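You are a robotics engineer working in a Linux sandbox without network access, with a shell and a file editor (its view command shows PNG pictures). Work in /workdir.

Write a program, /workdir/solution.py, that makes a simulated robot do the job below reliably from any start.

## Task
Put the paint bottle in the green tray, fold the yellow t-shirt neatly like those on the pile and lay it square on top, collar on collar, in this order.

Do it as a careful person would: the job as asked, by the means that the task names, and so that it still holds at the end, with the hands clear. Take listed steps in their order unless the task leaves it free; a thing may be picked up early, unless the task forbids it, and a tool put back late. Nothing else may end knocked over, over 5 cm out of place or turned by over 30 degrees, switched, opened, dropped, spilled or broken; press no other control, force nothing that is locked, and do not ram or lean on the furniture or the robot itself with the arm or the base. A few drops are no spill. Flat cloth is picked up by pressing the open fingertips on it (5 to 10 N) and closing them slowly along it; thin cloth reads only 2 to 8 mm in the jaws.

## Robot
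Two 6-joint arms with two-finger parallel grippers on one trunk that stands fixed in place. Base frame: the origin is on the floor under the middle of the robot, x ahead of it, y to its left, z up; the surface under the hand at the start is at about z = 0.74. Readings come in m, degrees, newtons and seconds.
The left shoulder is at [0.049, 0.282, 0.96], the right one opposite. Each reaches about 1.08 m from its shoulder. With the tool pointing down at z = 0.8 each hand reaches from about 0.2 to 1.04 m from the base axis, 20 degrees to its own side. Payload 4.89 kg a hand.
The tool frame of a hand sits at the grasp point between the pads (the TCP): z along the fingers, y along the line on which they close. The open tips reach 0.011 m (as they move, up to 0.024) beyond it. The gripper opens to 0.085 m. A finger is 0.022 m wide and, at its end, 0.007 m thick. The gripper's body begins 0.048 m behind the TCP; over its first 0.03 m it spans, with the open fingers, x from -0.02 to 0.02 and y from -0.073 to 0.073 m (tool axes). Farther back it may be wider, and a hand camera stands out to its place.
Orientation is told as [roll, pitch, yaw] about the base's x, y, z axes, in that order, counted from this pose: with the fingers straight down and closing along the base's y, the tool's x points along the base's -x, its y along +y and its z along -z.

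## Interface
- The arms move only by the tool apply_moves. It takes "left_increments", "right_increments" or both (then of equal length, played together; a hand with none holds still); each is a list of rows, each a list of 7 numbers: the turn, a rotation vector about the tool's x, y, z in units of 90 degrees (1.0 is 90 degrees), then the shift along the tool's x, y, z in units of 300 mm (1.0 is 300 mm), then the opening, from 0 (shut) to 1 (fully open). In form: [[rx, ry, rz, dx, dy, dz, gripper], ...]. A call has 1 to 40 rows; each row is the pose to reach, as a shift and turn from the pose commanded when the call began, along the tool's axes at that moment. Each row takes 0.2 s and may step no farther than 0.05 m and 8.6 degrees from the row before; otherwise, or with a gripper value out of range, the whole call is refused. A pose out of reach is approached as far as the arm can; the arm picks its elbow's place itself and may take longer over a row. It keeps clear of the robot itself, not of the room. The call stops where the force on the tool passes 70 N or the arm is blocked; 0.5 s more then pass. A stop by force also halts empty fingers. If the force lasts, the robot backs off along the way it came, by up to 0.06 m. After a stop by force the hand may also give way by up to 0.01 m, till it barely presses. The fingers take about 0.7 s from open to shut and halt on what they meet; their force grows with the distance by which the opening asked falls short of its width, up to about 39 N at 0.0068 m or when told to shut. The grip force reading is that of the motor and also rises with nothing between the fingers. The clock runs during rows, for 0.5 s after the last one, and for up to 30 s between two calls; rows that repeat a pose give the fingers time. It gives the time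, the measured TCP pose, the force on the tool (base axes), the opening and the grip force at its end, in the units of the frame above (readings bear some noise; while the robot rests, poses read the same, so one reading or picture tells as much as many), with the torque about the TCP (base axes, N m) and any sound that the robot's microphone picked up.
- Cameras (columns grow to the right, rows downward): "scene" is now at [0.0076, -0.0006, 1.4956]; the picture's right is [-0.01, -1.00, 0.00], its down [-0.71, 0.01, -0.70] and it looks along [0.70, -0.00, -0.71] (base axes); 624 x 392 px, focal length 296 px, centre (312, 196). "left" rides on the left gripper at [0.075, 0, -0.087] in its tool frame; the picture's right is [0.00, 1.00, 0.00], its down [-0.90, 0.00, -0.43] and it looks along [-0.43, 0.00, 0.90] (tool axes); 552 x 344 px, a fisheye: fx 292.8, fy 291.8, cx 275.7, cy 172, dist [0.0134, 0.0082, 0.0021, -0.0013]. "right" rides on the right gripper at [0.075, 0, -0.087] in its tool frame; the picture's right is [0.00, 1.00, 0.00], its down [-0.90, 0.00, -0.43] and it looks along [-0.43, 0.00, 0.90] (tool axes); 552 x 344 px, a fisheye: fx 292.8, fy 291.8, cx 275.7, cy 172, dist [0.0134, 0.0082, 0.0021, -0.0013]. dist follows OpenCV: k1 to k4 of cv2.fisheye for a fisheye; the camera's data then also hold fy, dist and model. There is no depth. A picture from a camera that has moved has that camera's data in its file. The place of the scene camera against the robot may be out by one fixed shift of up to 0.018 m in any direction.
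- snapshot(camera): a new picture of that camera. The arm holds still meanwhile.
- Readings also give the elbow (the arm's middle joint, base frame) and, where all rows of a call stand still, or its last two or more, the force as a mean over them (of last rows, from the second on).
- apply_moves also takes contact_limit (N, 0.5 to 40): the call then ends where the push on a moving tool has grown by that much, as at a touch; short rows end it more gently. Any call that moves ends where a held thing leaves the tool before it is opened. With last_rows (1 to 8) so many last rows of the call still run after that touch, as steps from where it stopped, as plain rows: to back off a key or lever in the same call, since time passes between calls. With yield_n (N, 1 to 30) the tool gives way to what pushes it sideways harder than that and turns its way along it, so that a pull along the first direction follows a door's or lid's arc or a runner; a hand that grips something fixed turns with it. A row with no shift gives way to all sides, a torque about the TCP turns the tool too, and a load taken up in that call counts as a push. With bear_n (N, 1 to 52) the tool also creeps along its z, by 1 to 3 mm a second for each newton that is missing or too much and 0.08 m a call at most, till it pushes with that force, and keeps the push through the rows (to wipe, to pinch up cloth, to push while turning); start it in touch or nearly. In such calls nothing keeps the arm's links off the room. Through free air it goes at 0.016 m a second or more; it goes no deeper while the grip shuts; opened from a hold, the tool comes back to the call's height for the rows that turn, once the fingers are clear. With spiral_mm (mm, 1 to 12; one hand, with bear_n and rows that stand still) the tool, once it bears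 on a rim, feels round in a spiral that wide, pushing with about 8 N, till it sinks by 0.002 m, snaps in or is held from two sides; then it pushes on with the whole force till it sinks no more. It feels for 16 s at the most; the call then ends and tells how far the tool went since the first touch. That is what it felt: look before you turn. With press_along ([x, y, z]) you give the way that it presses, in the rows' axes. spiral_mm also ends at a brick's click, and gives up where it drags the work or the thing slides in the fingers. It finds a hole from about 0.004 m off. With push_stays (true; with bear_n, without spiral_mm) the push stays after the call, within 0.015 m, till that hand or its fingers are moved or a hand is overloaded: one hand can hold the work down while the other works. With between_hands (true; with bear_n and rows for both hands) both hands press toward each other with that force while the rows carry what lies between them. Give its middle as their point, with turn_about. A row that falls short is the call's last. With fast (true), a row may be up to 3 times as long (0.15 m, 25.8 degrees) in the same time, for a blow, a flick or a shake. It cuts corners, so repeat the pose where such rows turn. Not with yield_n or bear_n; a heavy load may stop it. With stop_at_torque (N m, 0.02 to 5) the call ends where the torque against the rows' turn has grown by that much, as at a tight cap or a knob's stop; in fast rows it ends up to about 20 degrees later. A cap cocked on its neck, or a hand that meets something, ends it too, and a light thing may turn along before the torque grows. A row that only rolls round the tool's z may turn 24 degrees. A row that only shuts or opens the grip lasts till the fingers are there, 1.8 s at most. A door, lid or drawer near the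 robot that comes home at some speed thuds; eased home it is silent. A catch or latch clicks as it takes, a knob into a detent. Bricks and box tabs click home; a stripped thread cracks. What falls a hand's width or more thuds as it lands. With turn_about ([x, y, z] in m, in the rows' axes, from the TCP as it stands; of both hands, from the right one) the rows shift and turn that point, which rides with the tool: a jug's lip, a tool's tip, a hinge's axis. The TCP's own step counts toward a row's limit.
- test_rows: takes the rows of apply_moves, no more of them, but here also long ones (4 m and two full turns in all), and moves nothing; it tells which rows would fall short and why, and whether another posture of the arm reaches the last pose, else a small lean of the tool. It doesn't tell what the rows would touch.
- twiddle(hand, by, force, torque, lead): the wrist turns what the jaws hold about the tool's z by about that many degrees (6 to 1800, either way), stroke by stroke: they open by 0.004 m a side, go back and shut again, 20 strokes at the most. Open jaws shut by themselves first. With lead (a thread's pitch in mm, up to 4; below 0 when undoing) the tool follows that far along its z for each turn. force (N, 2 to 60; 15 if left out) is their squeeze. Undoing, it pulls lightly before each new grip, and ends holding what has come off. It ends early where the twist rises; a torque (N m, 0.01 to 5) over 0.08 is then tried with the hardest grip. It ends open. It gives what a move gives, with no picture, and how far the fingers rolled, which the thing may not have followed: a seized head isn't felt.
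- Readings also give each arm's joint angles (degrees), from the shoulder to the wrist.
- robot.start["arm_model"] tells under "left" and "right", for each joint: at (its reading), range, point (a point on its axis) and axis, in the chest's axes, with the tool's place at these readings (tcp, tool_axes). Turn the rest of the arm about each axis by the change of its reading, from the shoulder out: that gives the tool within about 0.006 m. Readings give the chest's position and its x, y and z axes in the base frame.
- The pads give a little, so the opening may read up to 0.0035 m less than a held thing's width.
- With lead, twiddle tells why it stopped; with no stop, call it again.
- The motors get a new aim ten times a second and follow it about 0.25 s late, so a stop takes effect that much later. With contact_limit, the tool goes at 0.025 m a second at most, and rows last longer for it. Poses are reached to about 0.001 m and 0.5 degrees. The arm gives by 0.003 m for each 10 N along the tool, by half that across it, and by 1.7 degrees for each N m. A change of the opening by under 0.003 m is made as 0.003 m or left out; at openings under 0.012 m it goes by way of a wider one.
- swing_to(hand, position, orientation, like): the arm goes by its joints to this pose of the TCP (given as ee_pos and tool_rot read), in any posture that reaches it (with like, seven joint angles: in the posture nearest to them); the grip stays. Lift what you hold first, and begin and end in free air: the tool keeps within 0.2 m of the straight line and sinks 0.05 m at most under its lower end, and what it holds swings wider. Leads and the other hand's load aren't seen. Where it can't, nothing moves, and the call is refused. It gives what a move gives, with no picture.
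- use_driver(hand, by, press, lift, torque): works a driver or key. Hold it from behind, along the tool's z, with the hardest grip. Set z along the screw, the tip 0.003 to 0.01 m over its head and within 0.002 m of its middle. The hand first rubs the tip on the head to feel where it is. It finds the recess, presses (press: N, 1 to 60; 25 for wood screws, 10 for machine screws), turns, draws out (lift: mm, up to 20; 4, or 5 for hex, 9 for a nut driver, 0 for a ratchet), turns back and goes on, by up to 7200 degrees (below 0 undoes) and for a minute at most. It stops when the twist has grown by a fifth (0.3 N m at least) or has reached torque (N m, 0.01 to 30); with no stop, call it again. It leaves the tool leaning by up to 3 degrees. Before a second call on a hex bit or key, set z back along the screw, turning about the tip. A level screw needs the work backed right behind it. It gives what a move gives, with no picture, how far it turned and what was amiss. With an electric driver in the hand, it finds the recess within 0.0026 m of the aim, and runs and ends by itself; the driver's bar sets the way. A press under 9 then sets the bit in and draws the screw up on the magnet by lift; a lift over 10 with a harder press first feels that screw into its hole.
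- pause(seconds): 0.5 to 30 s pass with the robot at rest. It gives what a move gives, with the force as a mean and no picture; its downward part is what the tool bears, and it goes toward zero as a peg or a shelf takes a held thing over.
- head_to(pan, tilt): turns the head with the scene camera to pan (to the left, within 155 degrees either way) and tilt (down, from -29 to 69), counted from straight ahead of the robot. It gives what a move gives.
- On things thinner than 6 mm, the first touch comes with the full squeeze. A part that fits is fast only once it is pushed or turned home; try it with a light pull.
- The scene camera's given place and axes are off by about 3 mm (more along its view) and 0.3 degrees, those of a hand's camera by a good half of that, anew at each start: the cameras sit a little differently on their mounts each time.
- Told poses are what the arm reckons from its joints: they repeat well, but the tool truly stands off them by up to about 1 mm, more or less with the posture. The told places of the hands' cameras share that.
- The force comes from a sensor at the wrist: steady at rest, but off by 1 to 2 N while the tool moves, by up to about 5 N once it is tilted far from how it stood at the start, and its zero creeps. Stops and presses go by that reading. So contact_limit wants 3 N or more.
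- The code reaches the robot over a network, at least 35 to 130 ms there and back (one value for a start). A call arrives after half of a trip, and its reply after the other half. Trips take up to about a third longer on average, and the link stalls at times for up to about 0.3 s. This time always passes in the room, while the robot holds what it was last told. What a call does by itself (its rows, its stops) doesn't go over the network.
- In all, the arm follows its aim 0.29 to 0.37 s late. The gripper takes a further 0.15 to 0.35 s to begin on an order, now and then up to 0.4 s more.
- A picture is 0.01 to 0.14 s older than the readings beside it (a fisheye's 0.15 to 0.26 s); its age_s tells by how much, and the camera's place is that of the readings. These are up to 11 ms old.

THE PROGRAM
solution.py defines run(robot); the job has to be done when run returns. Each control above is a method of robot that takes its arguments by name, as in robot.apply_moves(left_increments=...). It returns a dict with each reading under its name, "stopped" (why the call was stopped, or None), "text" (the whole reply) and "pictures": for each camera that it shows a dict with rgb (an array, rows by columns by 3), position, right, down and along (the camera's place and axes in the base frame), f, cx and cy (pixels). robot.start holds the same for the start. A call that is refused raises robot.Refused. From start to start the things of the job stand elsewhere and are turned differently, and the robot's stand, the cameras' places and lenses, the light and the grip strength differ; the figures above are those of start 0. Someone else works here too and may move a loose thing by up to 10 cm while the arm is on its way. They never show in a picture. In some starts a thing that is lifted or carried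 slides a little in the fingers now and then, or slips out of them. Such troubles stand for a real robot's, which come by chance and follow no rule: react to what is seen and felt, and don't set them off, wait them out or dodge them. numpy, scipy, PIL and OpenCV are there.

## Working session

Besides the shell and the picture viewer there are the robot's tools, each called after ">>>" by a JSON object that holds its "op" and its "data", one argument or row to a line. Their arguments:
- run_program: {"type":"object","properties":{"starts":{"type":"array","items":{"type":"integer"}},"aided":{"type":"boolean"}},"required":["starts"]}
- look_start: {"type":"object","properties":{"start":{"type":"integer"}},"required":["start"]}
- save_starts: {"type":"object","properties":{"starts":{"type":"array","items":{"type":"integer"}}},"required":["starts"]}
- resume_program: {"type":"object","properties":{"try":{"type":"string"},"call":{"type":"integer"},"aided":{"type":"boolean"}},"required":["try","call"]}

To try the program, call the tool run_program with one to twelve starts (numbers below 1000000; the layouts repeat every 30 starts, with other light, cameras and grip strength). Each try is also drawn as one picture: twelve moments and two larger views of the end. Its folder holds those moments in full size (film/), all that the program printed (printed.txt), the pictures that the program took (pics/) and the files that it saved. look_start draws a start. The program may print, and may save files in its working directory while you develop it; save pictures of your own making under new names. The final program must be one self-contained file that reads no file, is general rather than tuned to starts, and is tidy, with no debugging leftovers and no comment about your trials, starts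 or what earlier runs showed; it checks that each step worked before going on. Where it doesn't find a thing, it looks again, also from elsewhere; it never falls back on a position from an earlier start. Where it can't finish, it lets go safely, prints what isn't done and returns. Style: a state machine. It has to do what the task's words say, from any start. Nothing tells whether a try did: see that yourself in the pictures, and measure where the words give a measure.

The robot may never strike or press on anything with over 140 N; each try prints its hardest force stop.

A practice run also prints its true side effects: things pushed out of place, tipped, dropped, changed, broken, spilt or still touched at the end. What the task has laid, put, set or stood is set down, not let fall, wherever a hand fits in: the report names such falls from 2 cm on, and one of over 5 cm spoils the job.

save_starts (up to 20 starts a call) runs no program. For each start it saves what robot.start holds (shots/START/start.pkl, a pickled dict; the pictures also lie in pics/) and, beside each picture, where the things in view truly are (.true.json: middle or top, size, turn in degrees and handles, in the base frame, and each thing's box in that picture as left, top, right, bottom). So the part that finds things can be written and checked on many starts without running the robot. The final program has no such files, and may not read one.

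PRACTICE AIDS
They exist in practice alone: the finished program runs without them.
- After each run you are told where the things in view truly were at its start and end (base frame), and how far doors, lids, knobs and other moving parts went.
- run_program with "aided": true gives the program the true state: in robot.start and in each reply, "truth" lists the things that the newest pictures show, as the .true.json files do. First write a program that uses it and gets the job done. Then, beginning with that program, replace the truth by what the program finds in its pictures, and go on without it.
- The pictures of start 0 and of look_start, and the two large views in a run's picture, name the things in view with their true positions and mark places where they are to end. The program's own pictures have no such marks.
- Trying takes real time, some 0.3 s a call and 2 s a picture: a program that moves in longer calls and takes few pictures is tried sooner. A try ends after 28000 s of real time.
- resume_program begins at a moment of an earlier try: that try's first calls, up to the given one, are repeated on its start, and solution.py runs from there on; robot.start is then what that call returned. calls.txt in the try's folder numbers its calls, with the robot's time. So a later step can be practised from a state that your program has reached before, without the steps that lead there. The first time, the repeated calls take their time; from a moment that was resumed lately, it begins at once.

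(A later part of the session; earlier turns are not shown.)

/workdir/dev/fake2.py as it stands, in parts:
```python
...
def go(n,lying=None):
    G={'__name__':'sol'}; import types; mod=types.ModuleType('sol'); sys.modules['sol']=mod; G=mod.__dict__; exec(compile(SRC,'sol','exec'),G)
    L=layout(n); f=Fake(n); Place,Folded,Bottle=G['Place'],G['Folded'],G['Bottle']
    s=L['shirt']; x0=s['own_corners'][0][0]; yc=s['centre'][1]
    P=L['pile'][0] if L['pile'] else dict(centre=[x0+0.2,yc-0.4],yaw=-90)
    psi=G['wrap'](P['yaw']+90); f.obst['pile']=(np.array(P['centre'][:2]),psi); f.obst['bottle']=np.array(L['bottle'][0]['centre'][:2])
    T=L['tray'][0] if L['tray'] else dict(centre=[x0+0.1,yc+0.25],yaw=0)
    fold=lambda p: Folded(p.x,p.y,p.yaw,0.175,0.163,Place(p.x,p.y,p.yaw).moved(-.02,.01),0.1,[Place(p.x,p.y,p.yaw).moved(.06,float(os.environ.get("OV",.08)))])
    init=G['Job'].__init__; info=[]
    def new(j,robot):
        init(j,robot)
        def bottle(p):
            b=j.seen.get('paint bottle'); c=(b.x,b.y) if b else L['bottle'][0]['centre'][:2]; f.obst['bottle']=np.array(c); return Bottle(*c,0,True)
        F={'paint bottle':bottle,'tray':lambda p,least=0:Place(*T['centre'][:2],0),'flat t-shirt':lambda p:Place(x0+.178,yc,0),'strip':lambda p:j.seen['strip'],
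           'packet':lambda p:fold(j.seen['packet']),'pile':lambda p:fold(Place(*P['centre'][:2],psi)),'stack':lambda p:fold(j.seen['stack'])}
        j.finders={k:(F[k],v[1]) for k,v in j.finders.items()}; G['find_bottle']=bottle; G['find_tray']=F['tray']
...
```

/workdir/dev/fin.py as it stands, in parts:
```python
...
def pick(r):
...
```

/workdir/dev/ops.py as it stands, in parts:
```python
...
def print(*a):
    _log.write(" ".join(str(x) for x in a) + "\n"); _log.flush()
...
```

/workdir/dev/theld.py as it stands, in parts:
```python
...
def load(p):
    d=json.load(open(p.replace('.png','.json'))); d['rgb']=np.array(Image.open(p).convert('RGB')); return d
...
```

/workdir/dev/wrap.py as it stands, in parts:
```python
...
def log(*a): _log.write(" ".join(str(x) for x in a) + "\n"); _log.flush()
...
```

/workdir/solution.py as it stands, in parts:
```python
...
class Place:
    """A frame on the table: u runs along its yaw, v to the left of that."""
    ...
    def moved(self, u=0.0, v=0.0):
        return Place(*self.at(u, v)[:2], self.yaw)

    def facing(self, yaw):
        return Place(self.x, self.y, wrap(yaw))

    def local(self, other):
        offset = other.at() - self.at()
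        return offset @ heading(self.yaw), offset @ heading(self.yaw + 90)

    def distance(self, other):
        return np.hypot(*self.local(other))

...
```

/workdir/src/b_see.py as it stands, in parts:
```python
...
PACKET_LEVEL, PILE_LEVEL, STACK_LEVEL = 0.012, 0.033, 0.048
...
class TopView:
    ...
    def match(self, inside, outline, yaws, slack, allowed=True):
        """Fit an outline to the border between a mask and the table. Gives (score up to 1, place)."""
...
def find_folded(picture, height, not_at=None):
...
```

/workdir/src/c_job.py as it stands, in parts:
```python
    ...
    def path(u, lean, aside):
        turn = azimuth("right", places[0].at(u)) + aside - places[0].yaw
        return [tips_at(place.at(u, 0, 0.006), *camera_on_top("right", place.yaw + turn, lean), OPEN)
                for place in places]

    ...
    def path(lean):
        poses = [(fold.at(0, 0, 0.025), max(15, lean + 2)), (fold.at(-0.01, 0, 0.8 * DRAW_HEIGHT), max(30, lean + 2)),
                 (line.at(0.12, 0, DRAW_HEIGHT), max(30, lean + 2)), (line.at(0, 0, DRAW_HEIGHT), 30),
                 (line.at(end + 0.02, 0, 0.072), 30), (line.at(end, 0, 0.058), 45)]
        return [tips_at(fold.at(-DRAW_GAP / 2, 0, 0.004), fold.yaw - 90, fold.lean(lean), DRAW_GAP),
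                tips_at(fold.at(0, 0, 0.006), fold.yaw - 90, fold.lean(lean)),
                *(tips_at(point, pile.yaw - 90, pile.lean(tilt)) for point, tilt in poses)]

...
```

View /workdir/pics/o.png

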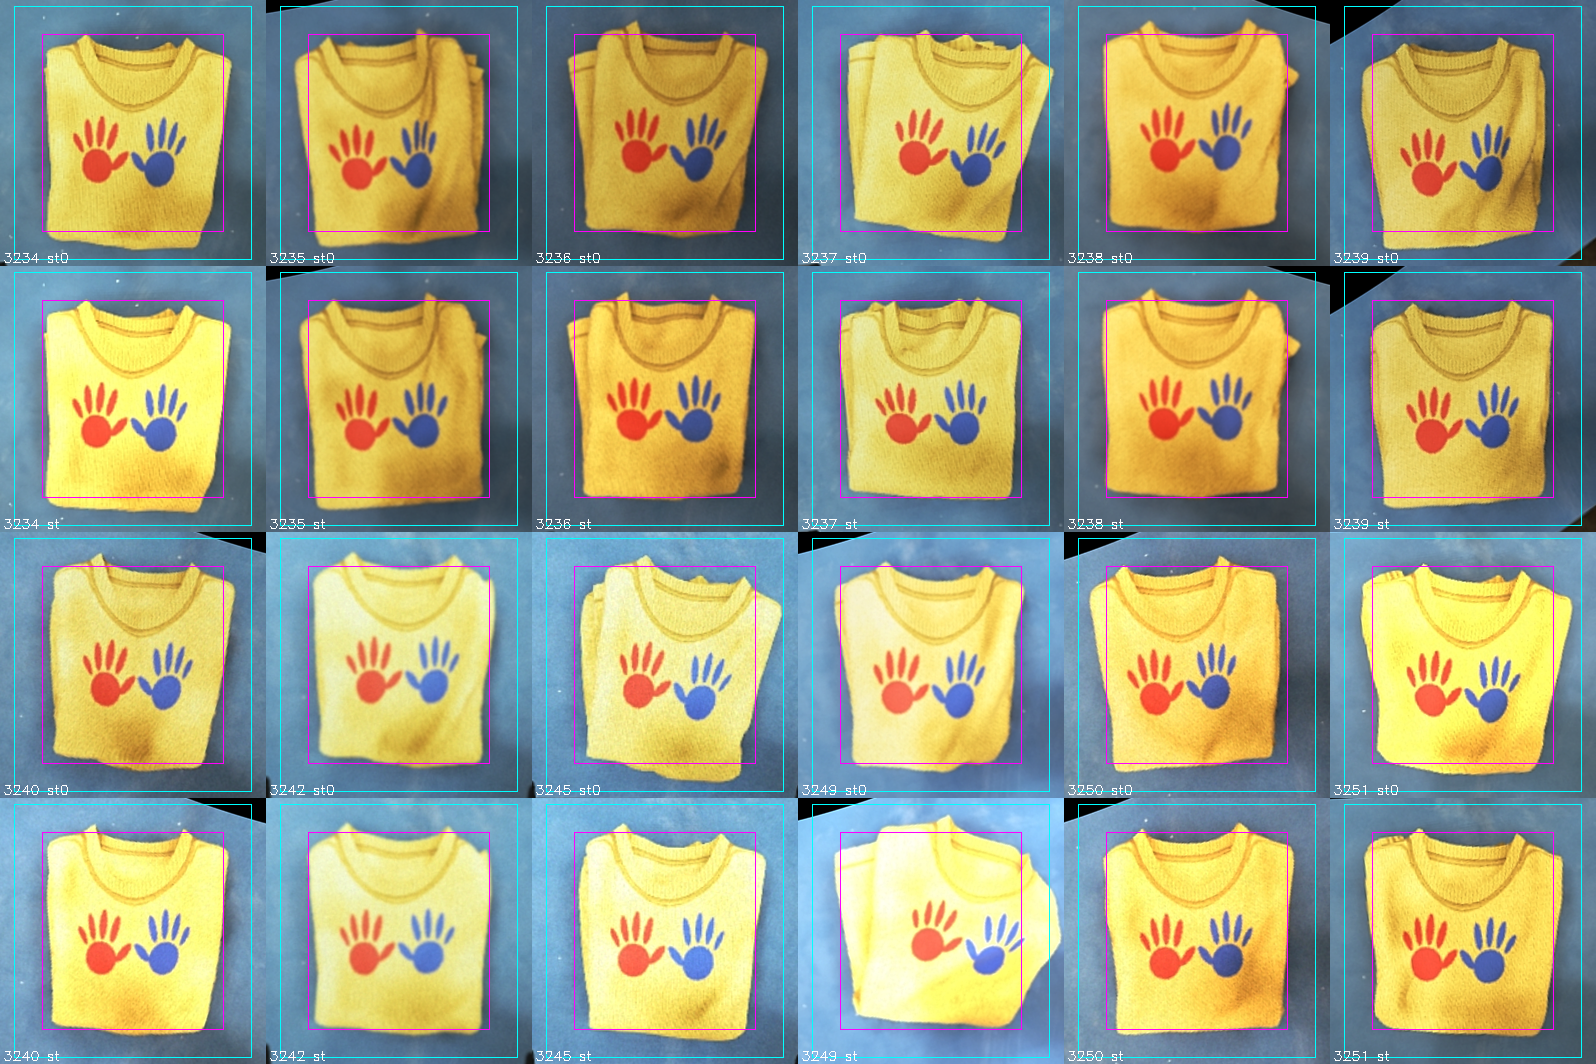

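```bash
cd /workdir; cp /tmp/b_see_038.py src/b_see.py; cp /tmp/c_job_038.py src/c_job.py; sed -i 's/moved(-.02,.01),0.1,\[Place/moved(-.02,.01),[Place/' dev/fake2.py; sh dev/mk.sh; cmp solution.py dev/final_038.py && echo back-to-038
python3 - <<'E'
import sys,re; sys.path.insert(0,'/workdir/dev')
from fin import *
for r in ['032_start3123','032_start3124','032_start3129','032_start3130','032_start3125','036_start3181','036_start3182','036_start3183']:
    L=open('/workdir/runs/'+r+'/log.txt').read().split('\n'); pile=None; o=[]
    for l in L:
        m=re.match(r'SEE \S+ \(\d+ s\) \d+ (pile|stack) x=(\S+) y=(\S+) yaw=(\S+) .*mark=x=(\S+) y=(\S+) yaw=(\S+)',l)
        if m and m[1]=='pile': pile=Place(*map(float,m.groups()[1:4]))
        elif m:
            mk=Place(*map(float,m.groups()[4:7])); sh=mk.facing(mk.yaw-2).moved(.027,-.002); o.append('(%d,%d|%d)'%(*np.multiply(pile.local(sh),1e3),1e3*max(sh.moved(e).distance(pile.moved(e)) for e in (-.05,.08))))
    print(r,*o)
P=pick('/workdir/runs/041_start3249'); p=find_folded(load(P['pile']),PILE_LEVEL,Place(1.03,-.41,0)); print(p.x,p.y,p.yaw,p.length,p.width,p.mark)
mk=find_folded(load(P['st']),STACK_LEVEL).mark; sh=mk.facing(mk.yaw-2).moved(.027,-.002); print(p.local(sh),max(sh.moved(e).distance(p.moved(e)) for e in (-.05,.08)))
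E
```

```text
972 solution.py
back-to-038
032_start3123
032_start3124 (72,-6|73) (6,0|6) (4,1|5)
032_start3129 (3,1|3) (1,2|3)
032_start3130 (68,8|70) (4,-1|5) (4,-1|7)
032_start3125 (24,1|25) (3,-1|5) (2,2|5)
036_start3181 (0,3|3) (1,4|5)
036_start3182 (66,14|71)
036_start3183 (17,13|30) (4,0|5) (4,1|5)
0.8120290150919787 -0.37443820951965917 -11.041274866270669 0.17099999999999999 0.158 Place(x=np.float64(0.7863528437994558), y=np.float64(-0.3634906659498107), yaw=np.float64(-9.622449332336544))
(np.float64(0.006751685976738391), np.float64(-0.0329223560767587)) 0.0549275236243527
```

```bash
cd /workdir; ls; cat dev/mk.sh; wc -l src/*.py solution.py
```

```text
dev
pics
runs
shots
solution.py
src
src_ctx5
start0
summ.py
#!/bin/sh
cd /workdir; cat src/a_base.py src/b_see.py src/c_job.py ${1:+dev/wrap.py dev/$1.py} > solution.py; python3 -m py_compile solution.py && rm -rf __pycache__ && wc -l solution.py
  318 src/a_base.py
  219 src/b_see.py
  435 src/c_job.py
  972 solution.py
 1944 total
```

```bash
cd /workdir; cat src/c_job.py
```

```text
# ---------------------------------------------------------------------------------------- paths

# The bottle is carried high enough to clear the tray's rim even if it slides down in the fingers.
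GRIP_HEIGHT, LYING_GRIP_HEIGHT, CARRY_HEIGHT = 0.05, 0.031, 0.055

# This opening is firm on the bottle's body, and too wide to wedge its shoulder or cap if it slips.
BOTTLE_GAP = 0.033

# For each hand: how far from the hem it holds, the fold lines to the right and left of the
# shirt's middle there, and the way it leans to keep clear of the other hand.
SIDE_FOLDS = {"left": (0.018, 0.064, 0.084, -45), "right": (0.316, 0.074, 0.078, 15)}
SIDE_DRIFT = (-0.02, -0.015)

# The cross fold: where the hands pinch and how widely, and how high and far they take the cloth.
HALF_U, HALF_V, HALF_GAP = 0.17, 0.048, 0.06
HALF_SLIDE, HALF_LIFT, HALF_FORTH, HALF_BACK = 0.04, 0.095, 0.02, 0.17

# The packet passes this far beside the pile's middle, and then behind the pile.
LANE = 0.19
BERTHS = (0.225, 0.21)
SLIDE_TWIST = 3

# The draw onto the pile: how far from the fold and left of the middle the hand pinches, how
# widely, and how high it goes.
DRAW_BITE, DRAW_ASIDE, DRAW_GAP, DRAW_HEIGHT = 0.03, 0.004, 0.034, 0.108

# Where a shirt's middle lies from its print, and how high the stack is under a press.
PRINT_BACK, PRINT_ASIDE, PRINT_TWIST, STACK_TOP = 0.027, 0.002, 2, 0.049

# A longer nudge of the shirt than this would drag the pile along.
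LONGEST_NUDGE = 0.05

# What overhangs a side of the pile by more than this is pushed in, at this height.
MOST_OVERHANG, TUCK_HEIGHT = 0.012, 0.042


def bottle_hold(hand, place, lean, height=CARRY_HEIGHT):
    """The pose that holds the upright bottle with its foot at a height over a place."""
    point = place.at(height=GRIP_HEIGHT + height)
    return Pose(point, *outward(hand, point, lean), BOTTLE_GAP)


def bottle_grip(hand, bottle, lean, skew):
    """The grip after which the hand, brought to the given lean, has the bottle upright.

    Fingers that are askew to a lying bottle turn it into line as they close.
    """
    if bottle.upright:
        return bottle_hold(hand, bottle, lean, 0.0)
    away = azimuth(hand, bottle.at())
    to_foot = away + wrap(bottle.yaw + 180 + skew - away)
    return Pose(bottle.at(height=LYING_GRIP_HEIGHT), to_foot, (90 - lean) * heading(to_foot), BOTTLE_GAP)


def bottle_carrier(bottle, goals):
    """The hand, lean and grip that take the bottle to the first goal that can be reached, and that goal."""
    leans = (45, 55) if bottle.upright else (55, 65, 75)
    for goal, skew, lean, hand in product(goals, (0, 20, -20), leans, ("right", "left")):
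        grip = bottle_grip(hand, bottle, lean, skew)
        if reaches(hand, grip, grip.withdrawn(0.07), bottle_hold(hand, bottle, lean), bottle_hold(hand, goal, lean)):
            return hand, lean, grip, goal
    raise Impasse("the paint bottle is out of reach")


def side_path(hand, shirt, shift, lean):
    """Pinch on the right fold line, hang the shirt, lay its left flap down and turn it over that.

    The right flap hangs below the fingers and so ends up underneath as well.
    """
    u, right, left, toward = SIDE_FOLDS[hand]
    hem = shirt.moved(-HEM)
    first, last = hem.lean(lean), hem.lean(max(30, lean), toward)
    crease = shift + left
    hang = crease - (SLEEVE_END - left) - 0.04
    top, width = 0.212 + right, right + left - 0.024
    points = [(hang, top - 0.02), (hang - 0.005, top), (hang + 0.01, top - 0.022), (crease + 0.012, width + 0.003)]
    points += [(crease - (width + 0.005) * np.sin(angle), 0.012 + (width - 0.012) * np.cos(angle))
               for angle in np.radians(np.arange(10, 91, 10))]
    return [tips_at(hem.at(u, -right, 0.004), hem.yaw, first, 0.04),
            tips_at(hem.at(u, 0.01 - right, 0.06), hem.yaw, 0.6 * first + 0.4 * last),
            tips_at(hem.at(u, 0.03 - right, 0.15), hem.yaw, last),
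            *(tips_at(hem.at(u + SIDE_DRIFT[0], v, height), hem.yaw, last) for v, height in points)]


def side_paths(shirt, bottle, pile):
    """Both hands' paths and the strip's place, with room beside it for the cross fold."""
    least, most = shirt.local(pile)[1] + 0.26, shirt.local(bottle)[1] - 0.24
    wanted = np.clip(0.0, least - SIDE_DRIFT[1], most - SIDE_DRIFT[1])
    shifts = wanted + np.array(sorted(np.arange(-0.1, 0.05, 0.01), key=abs))
    for (least_lean, most_lean), shift in product(((8, 30), (32, 36), (38, 44)), shifts):
        strip = shirt.moved(SIDE_DRIFT[0], SIDE_DRIFT[1] + shift)
        for lean in range(least_lean, most_lean + 1, 2):
            paths = {"left": side_path("left", shirt, shift, max(8, lean - 6)),
                     "right": side_path("right", shirt, shift, lean)}
            if all(reaches(hand, *paths[hand], *half_path(hand, strip)) for hand in HANDS):
                return paths, strip
    raise Impasse("the t-shirt is out of reach")


def half_path(hand, strip):
    """Pinch halfway along the strip, lift it and lay the collar half back over the lower one."""
    hem, v, yaw = strip.moved(-HEM), HALF_V * SIDE[hand], strip.yaw - 90 * SIDE[hand]
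    inward = strip.lean(28, -90 * SIDE[hand])
    start = HALF_U + HALF_SLIDE
    end = start + HALF_FORTH - HALF_BACK
    points = [(start, 0.006, 14), (start, 0.05, 14), (start + 0.3 * HALF_FORTH, HALF_LIFT, 18),
              (start + HALF_FORTH, HALF_LIFT, 18), (end + HALF_LIFT + 0.01, HALF_LIFT - 0.005, 22),
              (end + 0.025, 0.04, 22), (end, 0.018, 22)]
    return [tips_at(hem.at(HALF_U - 0.03, 0.1 * SIDE[hand], 0.12), yaw, inward, HALF_GAP),
            tips_at(hem.at(HALF_U, v, 0.004), yaw, inward, HALF_GAP),
            *(tips_at(hem.at(u, v, height), yaw, inward + strip.lean(lean)) for u, height, lean in points)]


def slide_path(places, holds=((0.0, 44), (-0.03, 44), (-0.055, 50))):
    """The open right hand on the packet at each of its places, turning with it; None if out of reach.

    Each of the holds tells where along the packet the hand presses and how far it may lean there.
    """
    def path(u, lean, aside):
        turn = azimuth("right", places[0].at(u)) + aside - places[0].yaw
        return [tips_at(place.at(u, 0, 0.006), *camera_on_top("right", place.yaw + turn, lean), OPEN)
                for place in places]

    return first_in_reach("right", (path(u, lean, aside) for u, most_lean in holds
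                                    for lean in range(26, most_lean + 1, 2) for aside in range(12, 70, 4)))


def draw_path(packet, pile, most_lean=38):
    """Pinch the packet's fold and draw it up on the pile, high enough not to drag the pile along."""
    fold, line = packet.moved(DRAW_BITE - packet.length / 2, DRAW_ASIDE), pile.moved(0, DRAW_ASIDE)
    end = DRAW_BITE - 0.015 - pile.length / 2

    def path(lean):
        poses = [(fold.at(0, 0, 0.025), max(15, lean + 2)), (fold.at(-0.01, 0, 0.8 * DRAW_HEIGHT), max(30, lean + 2)),
                 (line.at(0.12, 0, DRAW_HEIGHT), max(30, lean + 2)), (line.at(0, 0, DRAW_HEIGHT), 30),
                 (line.at(end + 0.02, 0, 0.072), 30), (line.at(end, 0, 0.058), 45)]
        return [tips_at(fold.at(-DRAW_GAP / 2, 0, 0.004), fold.yaw - 90, fold.lean(lean), DRAW_GAP),
                tips_at(fold.at(0, 0, 0.006), fold.yaw - 90, fold.lean(lean)),
                *(tips_at(point, pile.yaw - 90, pile.lean(tilt)) for point, tilt in poses)]

    return first_in_reach("right", map(path, range(8, most_lean + 1, 2)))


def stack_path(stops):
    """The right hand across the stack at each of some places and openings."""
    return first_in_reach("right", ([tips_at(place.at(height=STACK_TOP), place.yaw, place.lean(lean), gap)
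                                     for place, gap in stops] for lean in range(6, 40, 2)))


def tuck_path(pile, u, v):
    """The shut right hand comes down beside an overhang and pushes it in over the pile's edge."""
    beside, inside = v + np.copysign(0.02, v), np.copysign(pile.width / 2 - 0.003, v)
    points = [(beside, 0.09), (beside, TUCK_HEIGHT), (inside, TUCK_HEIGHT), (beside, TUCK_HEIGHT), (beside, 0.09)]
    return first_in_reach("right", ([tips_at(pile.at(u, *point), pile.yaw, pile.lean(lean)) for point in points]
                                    for lean in range(0, 40, 2)))


def berths(pile, packet):
    """How far behind the pile's middle the packet turns into the lane, and where it stops."""
    def handy(u, v=0.0):
        return slide_path([pile.moved(u, v)], holds=[(0.0, 28)])

    far, near = BERTHS
    roomy = handy(far) and draw_path(replace(packet, **vars(pile.moved(far))), pile, most_lean=16)
    stop = far if roomy else near
    return next((u for u in (stop, near, 0.2) if handy(u, LANE)), 0.195), stop


def berth_error(pile, packet):
    """How far the packet lies from its place behind the pile, in units of what does no harm."""
    u, v = pile.moved(berths(pile, packet)[1]).local(packet)
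    return max(-u / 0.008, u / 0.02, abs(v) / 0.012, abs(wrap(packet.yaw - pile.yaw)) / 5)


def required(path):
    if path is None:
        raise Impasse("the folded t-shirt is out of reach")
    return path


# ------------------------------------------------------------------------------------------ job

TABLE_VIEWS = [Place(0.8, y, 0.0) for y in (-0.1, -0.45, 0.25, -0.7, 0.5)]
MOST_VISITS, MOST_TOUCHES = 8, 5
NEAT = 0.025
PUT, FOLD, STACK = "put the paint bottle in the tray", "fold the t-shirt", "lay the t-shirt square on the pile"


class Job:
    """Each state is a method that returns the next state, or None when the job is done."""

    def __init__(self, robot):
        self.arms = Arms(robot)
        self.not_done = [PUT, FOLD, STACK]
        self.seen, self.visits = {}, Counter()
        self.finders = {
            "paint bottle": (find_bottle, 0.3),
            "tray": (find_tray, 0.3),
            "flat t-shirt": (lambda picture: find_spread(picture, SHIRT, 0.004, 0.008), 0.47),
            "strip": (lambda picture: find_spread(picture, STRIP, 0.01, 0.011), 0.47),
            "packet": (lambda picture: find_folded(picture, PACKET_LEVEL, self.seen["pile"]), 0.32),
            "pile": (lambda picture: find_folded(picture, PILE_LEVEL, self.seen.get("packet")), 0.34),
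            "stack": (lambda picture: find_folded(picture, STACK_LEVEL), 0.36)}

    def search(self, name):
        """Look from above where a thing is expected, then from around there, then all along the table."""
        find, height = self.finders[name]
        near = self.seen[name].facing(0)
        for place in [near, near.moved(0.02, 0.08), near.moved(-0.06, -0.08), *TABLE_VIEWS]:
            found = find(self.arms.look_down(place, height if place is near else height + 0.07))
            if found and found.distance(place) > 0.035:
                found = find(self.arms.look_down(found, height)) or found
            if found:
                self.seen[name] = found
                return found
        return None

    def locate(self, name):
        found = self.search(name)
        if found is None:
            raise Impasse(f"no {name} was found")
        return found

    def survey(self):
        missing = ["paint bottle", "tray", "flat t-shirt", "pile"]
        for height in (0.47, 0.36):
            for place in TABLE_VIEWS:
                picture = self.arms.look_down(place, height)
                self.seen.update({name: self.finders[name][0](picture) for name in missing})
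                missing = [name for name in missing if self.seen[name] is None]
                if not missing:
                    return self.move_bottle
        raise Impasse(f"no {' and no '.join(missing)} was found")

    # The bottle

    def bottle_in_tray(self):
        tray, bottle = self.locate("tray"), self.locate("paint bottle")
        u, v = tray.local(bottle)
        return bottle.upright and abs(u) < 0.055 and abs(v) < 0.035

    def move_bottle(self):
        if self.bottle_in_tray():
            self.not_done.remove(PUT)
            return self.fold_sides if self.not_done else self.park
        tray, bottle = self.seen["tray"], self.seen["paint bottle"]
        halfway = bottle.moved(*np.divide(bottle.local(tray), 2))
        hand, lean, grip, goal = bottle_carrier(bottle, [tray, halfway, bottle])
        self.grip_bottle(hand, grip)
        self.carry(hand, raised(hand, grip, CARRY_HEIGHT))
        self.carry(hand, bottle_hold(hand, bottle, lean))
        if goal is tray:
            goal = self.carry_over_tray(hand, lean)
        else:
            self.carry_to(hand, goal, lean)
        self.set_down(hand, bottle_hold(hand, goal, lean, -0.008))
        return self.move_bottle

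    def grip_bottle(self, hand, grip):
        """Look once more from close by, then come in along the fingers and close them."""
        self.arms.travel(**{hand: raised(hand, grip.opened(0.07).withdrawn(0.11), 0.0)})
        bottle = find_bottle(self.arms.picture(hand))
        if bottle and bottle.distance(self.seen["paint bottle"]) > (0.012 if bottle.upright else 0.018):
            self.seen["paint bottle"] = bottle
            raise Setback("the paint bottle is no longer where it was")
        self.arms.go({hand: grip.opened(0.07).withdrawn(0.07)}, {hand: grip.opened(0.07)}, step=0.01, contact_limit=7)
        self.carry(hand, grip)

    def carry(self, hand, pose, step=0.03):
        stopped = self.arms.move({hand: pose}, step=step)
        self.seen["paint bottle"] = Place(*self.arms.pose[hand].tcp[:2], 0.0)
        if stopped or not self.arms.holds(hand, BODY_GAPS):
            raise Setback(stopped or "the paint bottle's body is not in the fingers")

    def carry_to(self, hand, goal, lean):
        """Go slowly and in short legs, and check the hold after each."""
        start = self.seen["paint bottle"]
        legs = int(start.distance(goal) / 0.15) + 1
        for share in np.arange(1, legs + 1) / legs:
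            self.carry(hand, bottle_hold(hand, start.moved(*share * np.array(start.local(goal))), lean), 0.01)

    def carry_over_tray(self, hand, lean):
        """Stop short of the tray, see where it stands now, and go over it."""
        tray, bottle = self.seen["tray"], self.seen["paint bottle"]
        beside = tray.facing(bearing(bottle.at() - tray.at())).moved(min(0.14, tray.distance(bottle)))
        self.carry_to(hand, beside, lean)
        tray = self.seen["tray"] = find_tray(self.arms.picture(hand), least=0.35) or tray
        if not reaches(hand, bottle_hold(hand, tray, lean)):
            raise Setback("the tray is out of this hand's reach")
        self.carry_to(hand, tray, lean)
        return tray

    def set_down(self, hand, lowest):
        self.arms.move({hand: lowest}, step=0.004, contact_limit=4)
        resting = self.arms.pose[hand]
        self.arms.go({hand: resting.opened(0.045)}, {hand: resting.opened(0.07)},
                     {hand: resting.opened(0.07).withdrawn(0.07)})

    # The shirt

    def follow(self, paths, step):
        """Take cloth that the hands hold along their paths together."""
        self.arms.go(*(dict(zip(paths, poses)) for poses in zip(*paths.values())), step=step)
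        self.arms.check_cloth(paths)

    def resume_fold(self, before, after):
        """The shirt as it is before a fold, or None if a try that was cut short may have made the fold."""
        return self.search(before) if after in self.seen else self.locate(before)

    def fold_sides(self):
        shirt = self.resume_fold("flat t-shirt", "strip")
        if shirt is None:
            return self.fold_in_half
        paths, self.seen["strip"] = side_paths(shirt, self.seen["paint bottle"], self.seen["pile"])
        grips = {hand: path.pop(0) for hand, path in paths.items()}
        self.arms.travel(right=raised("right", grips["right"], 0.1),
                         left=raised("left", grips["left"].shifted(shirt.at(-0.04, 0.03) - shirt.at()), 0.1))
        self.arms.pinch(grips)
        self.follow(paths, 0.025)
        self.arms.release(HANDS, -0.0225 * heading(shirt.yaw + 90), 0.045)
        return self.fold_in_half

    def fold_in_half(self):
        strip = self.resume_fold("strip", "packet")
        if strip is None:
            return self.check_fold
        self.seen["packet"] = strip.moved(HALF_SLIDE + HALF_FORTH - HALF_BACK + 0.05)
        paths = {hand: half_path(hand, strip) for hand in ("right", "left")}
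        self.arms.travel(**{hand: path.pop(0) for hand, path in paths.items()})
        self.arms.pinch({hand: path.pop(0) for hand, path in paths.items()})
        self.follow(paths, 0.025)
        self.arms.release(HANDS, -0.02 * heading(strip.yaw) + 0.007 * UP)
        return self.check_fold

    def check_fold(self):
        packet, pile = self.locate("packet"), self.locate("pile")
        if max(abs(packet.length - pile.length), abs(packet.width - pile.width)) > 0.04:
            raise Impasse("the folded t-shirt is not the size of those on the pile")
        self.not_done.remove(FOLD)
        return self.slide_packet

    def slide_packet(self):
        """Slide the packet past the pile's side and in behind its collar end."""
        pile, packet = self.seen["pile"], self.locate("packet")
        if berth_error(pile, packet) < (1 if self.visits[self.slide_packet] < 6 else 1.6):
            return self.stack_packet
        entry, stop = berths(pile, packet)
        u, v = pile.local(packet)
        if v < 0.1:
            places = [packet, pile.moved(stop)]
        elif u > entry - 0.03:
            places = [packet, pile.moved(entry, v), pile.moved(stop).facing(pile.yaw + SLIDE_TWIST)]
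        else:
            places = [packet, pile.moved(entry, LANE)]
        self.seen["packet"] = places[-1]
        self.arms.stroke(required(slide_path(places)))
        return self.slide_packet

    def packet_on_pile(self):
        packet = self.search("packet")
        return packet is None or packet.distance(self.seen["pile"]) < 0.115

    def stack_packet(self):
        """Draw the packet up on the pile, unless a try that was cut short has left it there."""
        if "stack" in self.seen and self.packet_on_pile():
            return self.square_stack
        pile, packet = self.locate("pile"), self.locate("packet")
        if berth_error(pile, packet) > 2:
            return self.slide_packet
        path, self.seen["stack"] = required(draw_path(packet, pile)), pile
        self.arms.travel(right=raised("right", path[0], 0.07))
        self.arms.pinch({"right": path[0]}, (DRAW_GAP / 2 - 0.002) * heading(packet.yaw))
        self.follow({"right": path[2:]}, 0.015)
        self.arms.release(["right"], -0.026 * heading(pile.yaw) + 0.012 * UP)
        return self.square_stack

    def square_stack(self):
        """Slide the shirt on the pile till collar lies on collar, and push in what sticks out at a side."""
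        stack, pile = self.locate("stack"), self.seen["pile"]
        shirt = stack.mark.facing(stack.mark.yaw - PRINT_TWIST).moved(PRINT_BACK, -PRINT_ASIDE)
        offset = max(shirt.moved(end).distance(pile.moved(end)) for end in (-0.05, 0.08))
        u, v = stack.border_from(pile)
        farthest = v[np.argmax(np.abs(v))]
        if offset > LONGEST_NUDGE:
            raise Impasse("the t-shirt lies only partly on the pile")
        if self.visits[self.square_stack] > MOST_TOUCHES:
            return self.smooth_stack
        if offset > 0.008:
            self.arms.stroke(required(stack_path([(shirt.moved(0.01), OPEN), (pile.moved(0.01), OPEN)])), 3)
        elif abs(farthest) > pile.width / 2 + MOST_OVERHANG:
            path = required(tuck_path(pile, u[np.abs(v - farthest) < 0.004].mean(), farthest))
            self.arms.travel(right=path[0])
            self.arms.go(*({"right": pose} for pose in path[1:]), step=0.007)
        else:
            return self.smooth_stack
        return self.square_stack

    def smooth_stack(self):
        """Spread the fingers lightly over the ridge that the pinch has left."""
        ridge = self.seen["pile"].moved(-0.05)
        self.arms.stroke(required(stack_path([(ridge, gap) for gap in np.arange(0.045, 0.076, 0.005)])), 1.5)
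        return self.check_stack

    def check_stack(self):
        """See that the shirt covers the pile, then once more that the bottle is in the tray."""
        stack, pile = self.locate("stack"), self.seen["pile"]
        u, v = stack.border_from(pile)
        overhang = max(np.abs(u).max() - pile.length / 2, np.abs(v).max() - pile.width / 2)
        if max(overhang, stack.mark.distance(pile.mark)) > NEAT:
            raise Impasse("the t-shirt does not lie square on the pile")
        self.not_done = [PUT]
        return self.move_bottle

    def park(self):
        self.arms.travel()


def run(robot):
    job = Job(robot)
    state = job.survey
    try:
        while state:
            job.visits[state] += 1
            if job.visits[state] > MOST_VISITS:
                raise Impasse(f"{state.__name__} keeps failing")
            try:
                state = state()
            except Setback as setback:
                print(f"Trying again: {setback}")
                job.arms.let_go()
    except (Impasse, robot.Refused) as reason:
        print(f"Giving up: {reason}")
        job.arms.let_go()
    print("Not done: " + "; ".join(job.not_done) if job.not_done else "Done.")
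```

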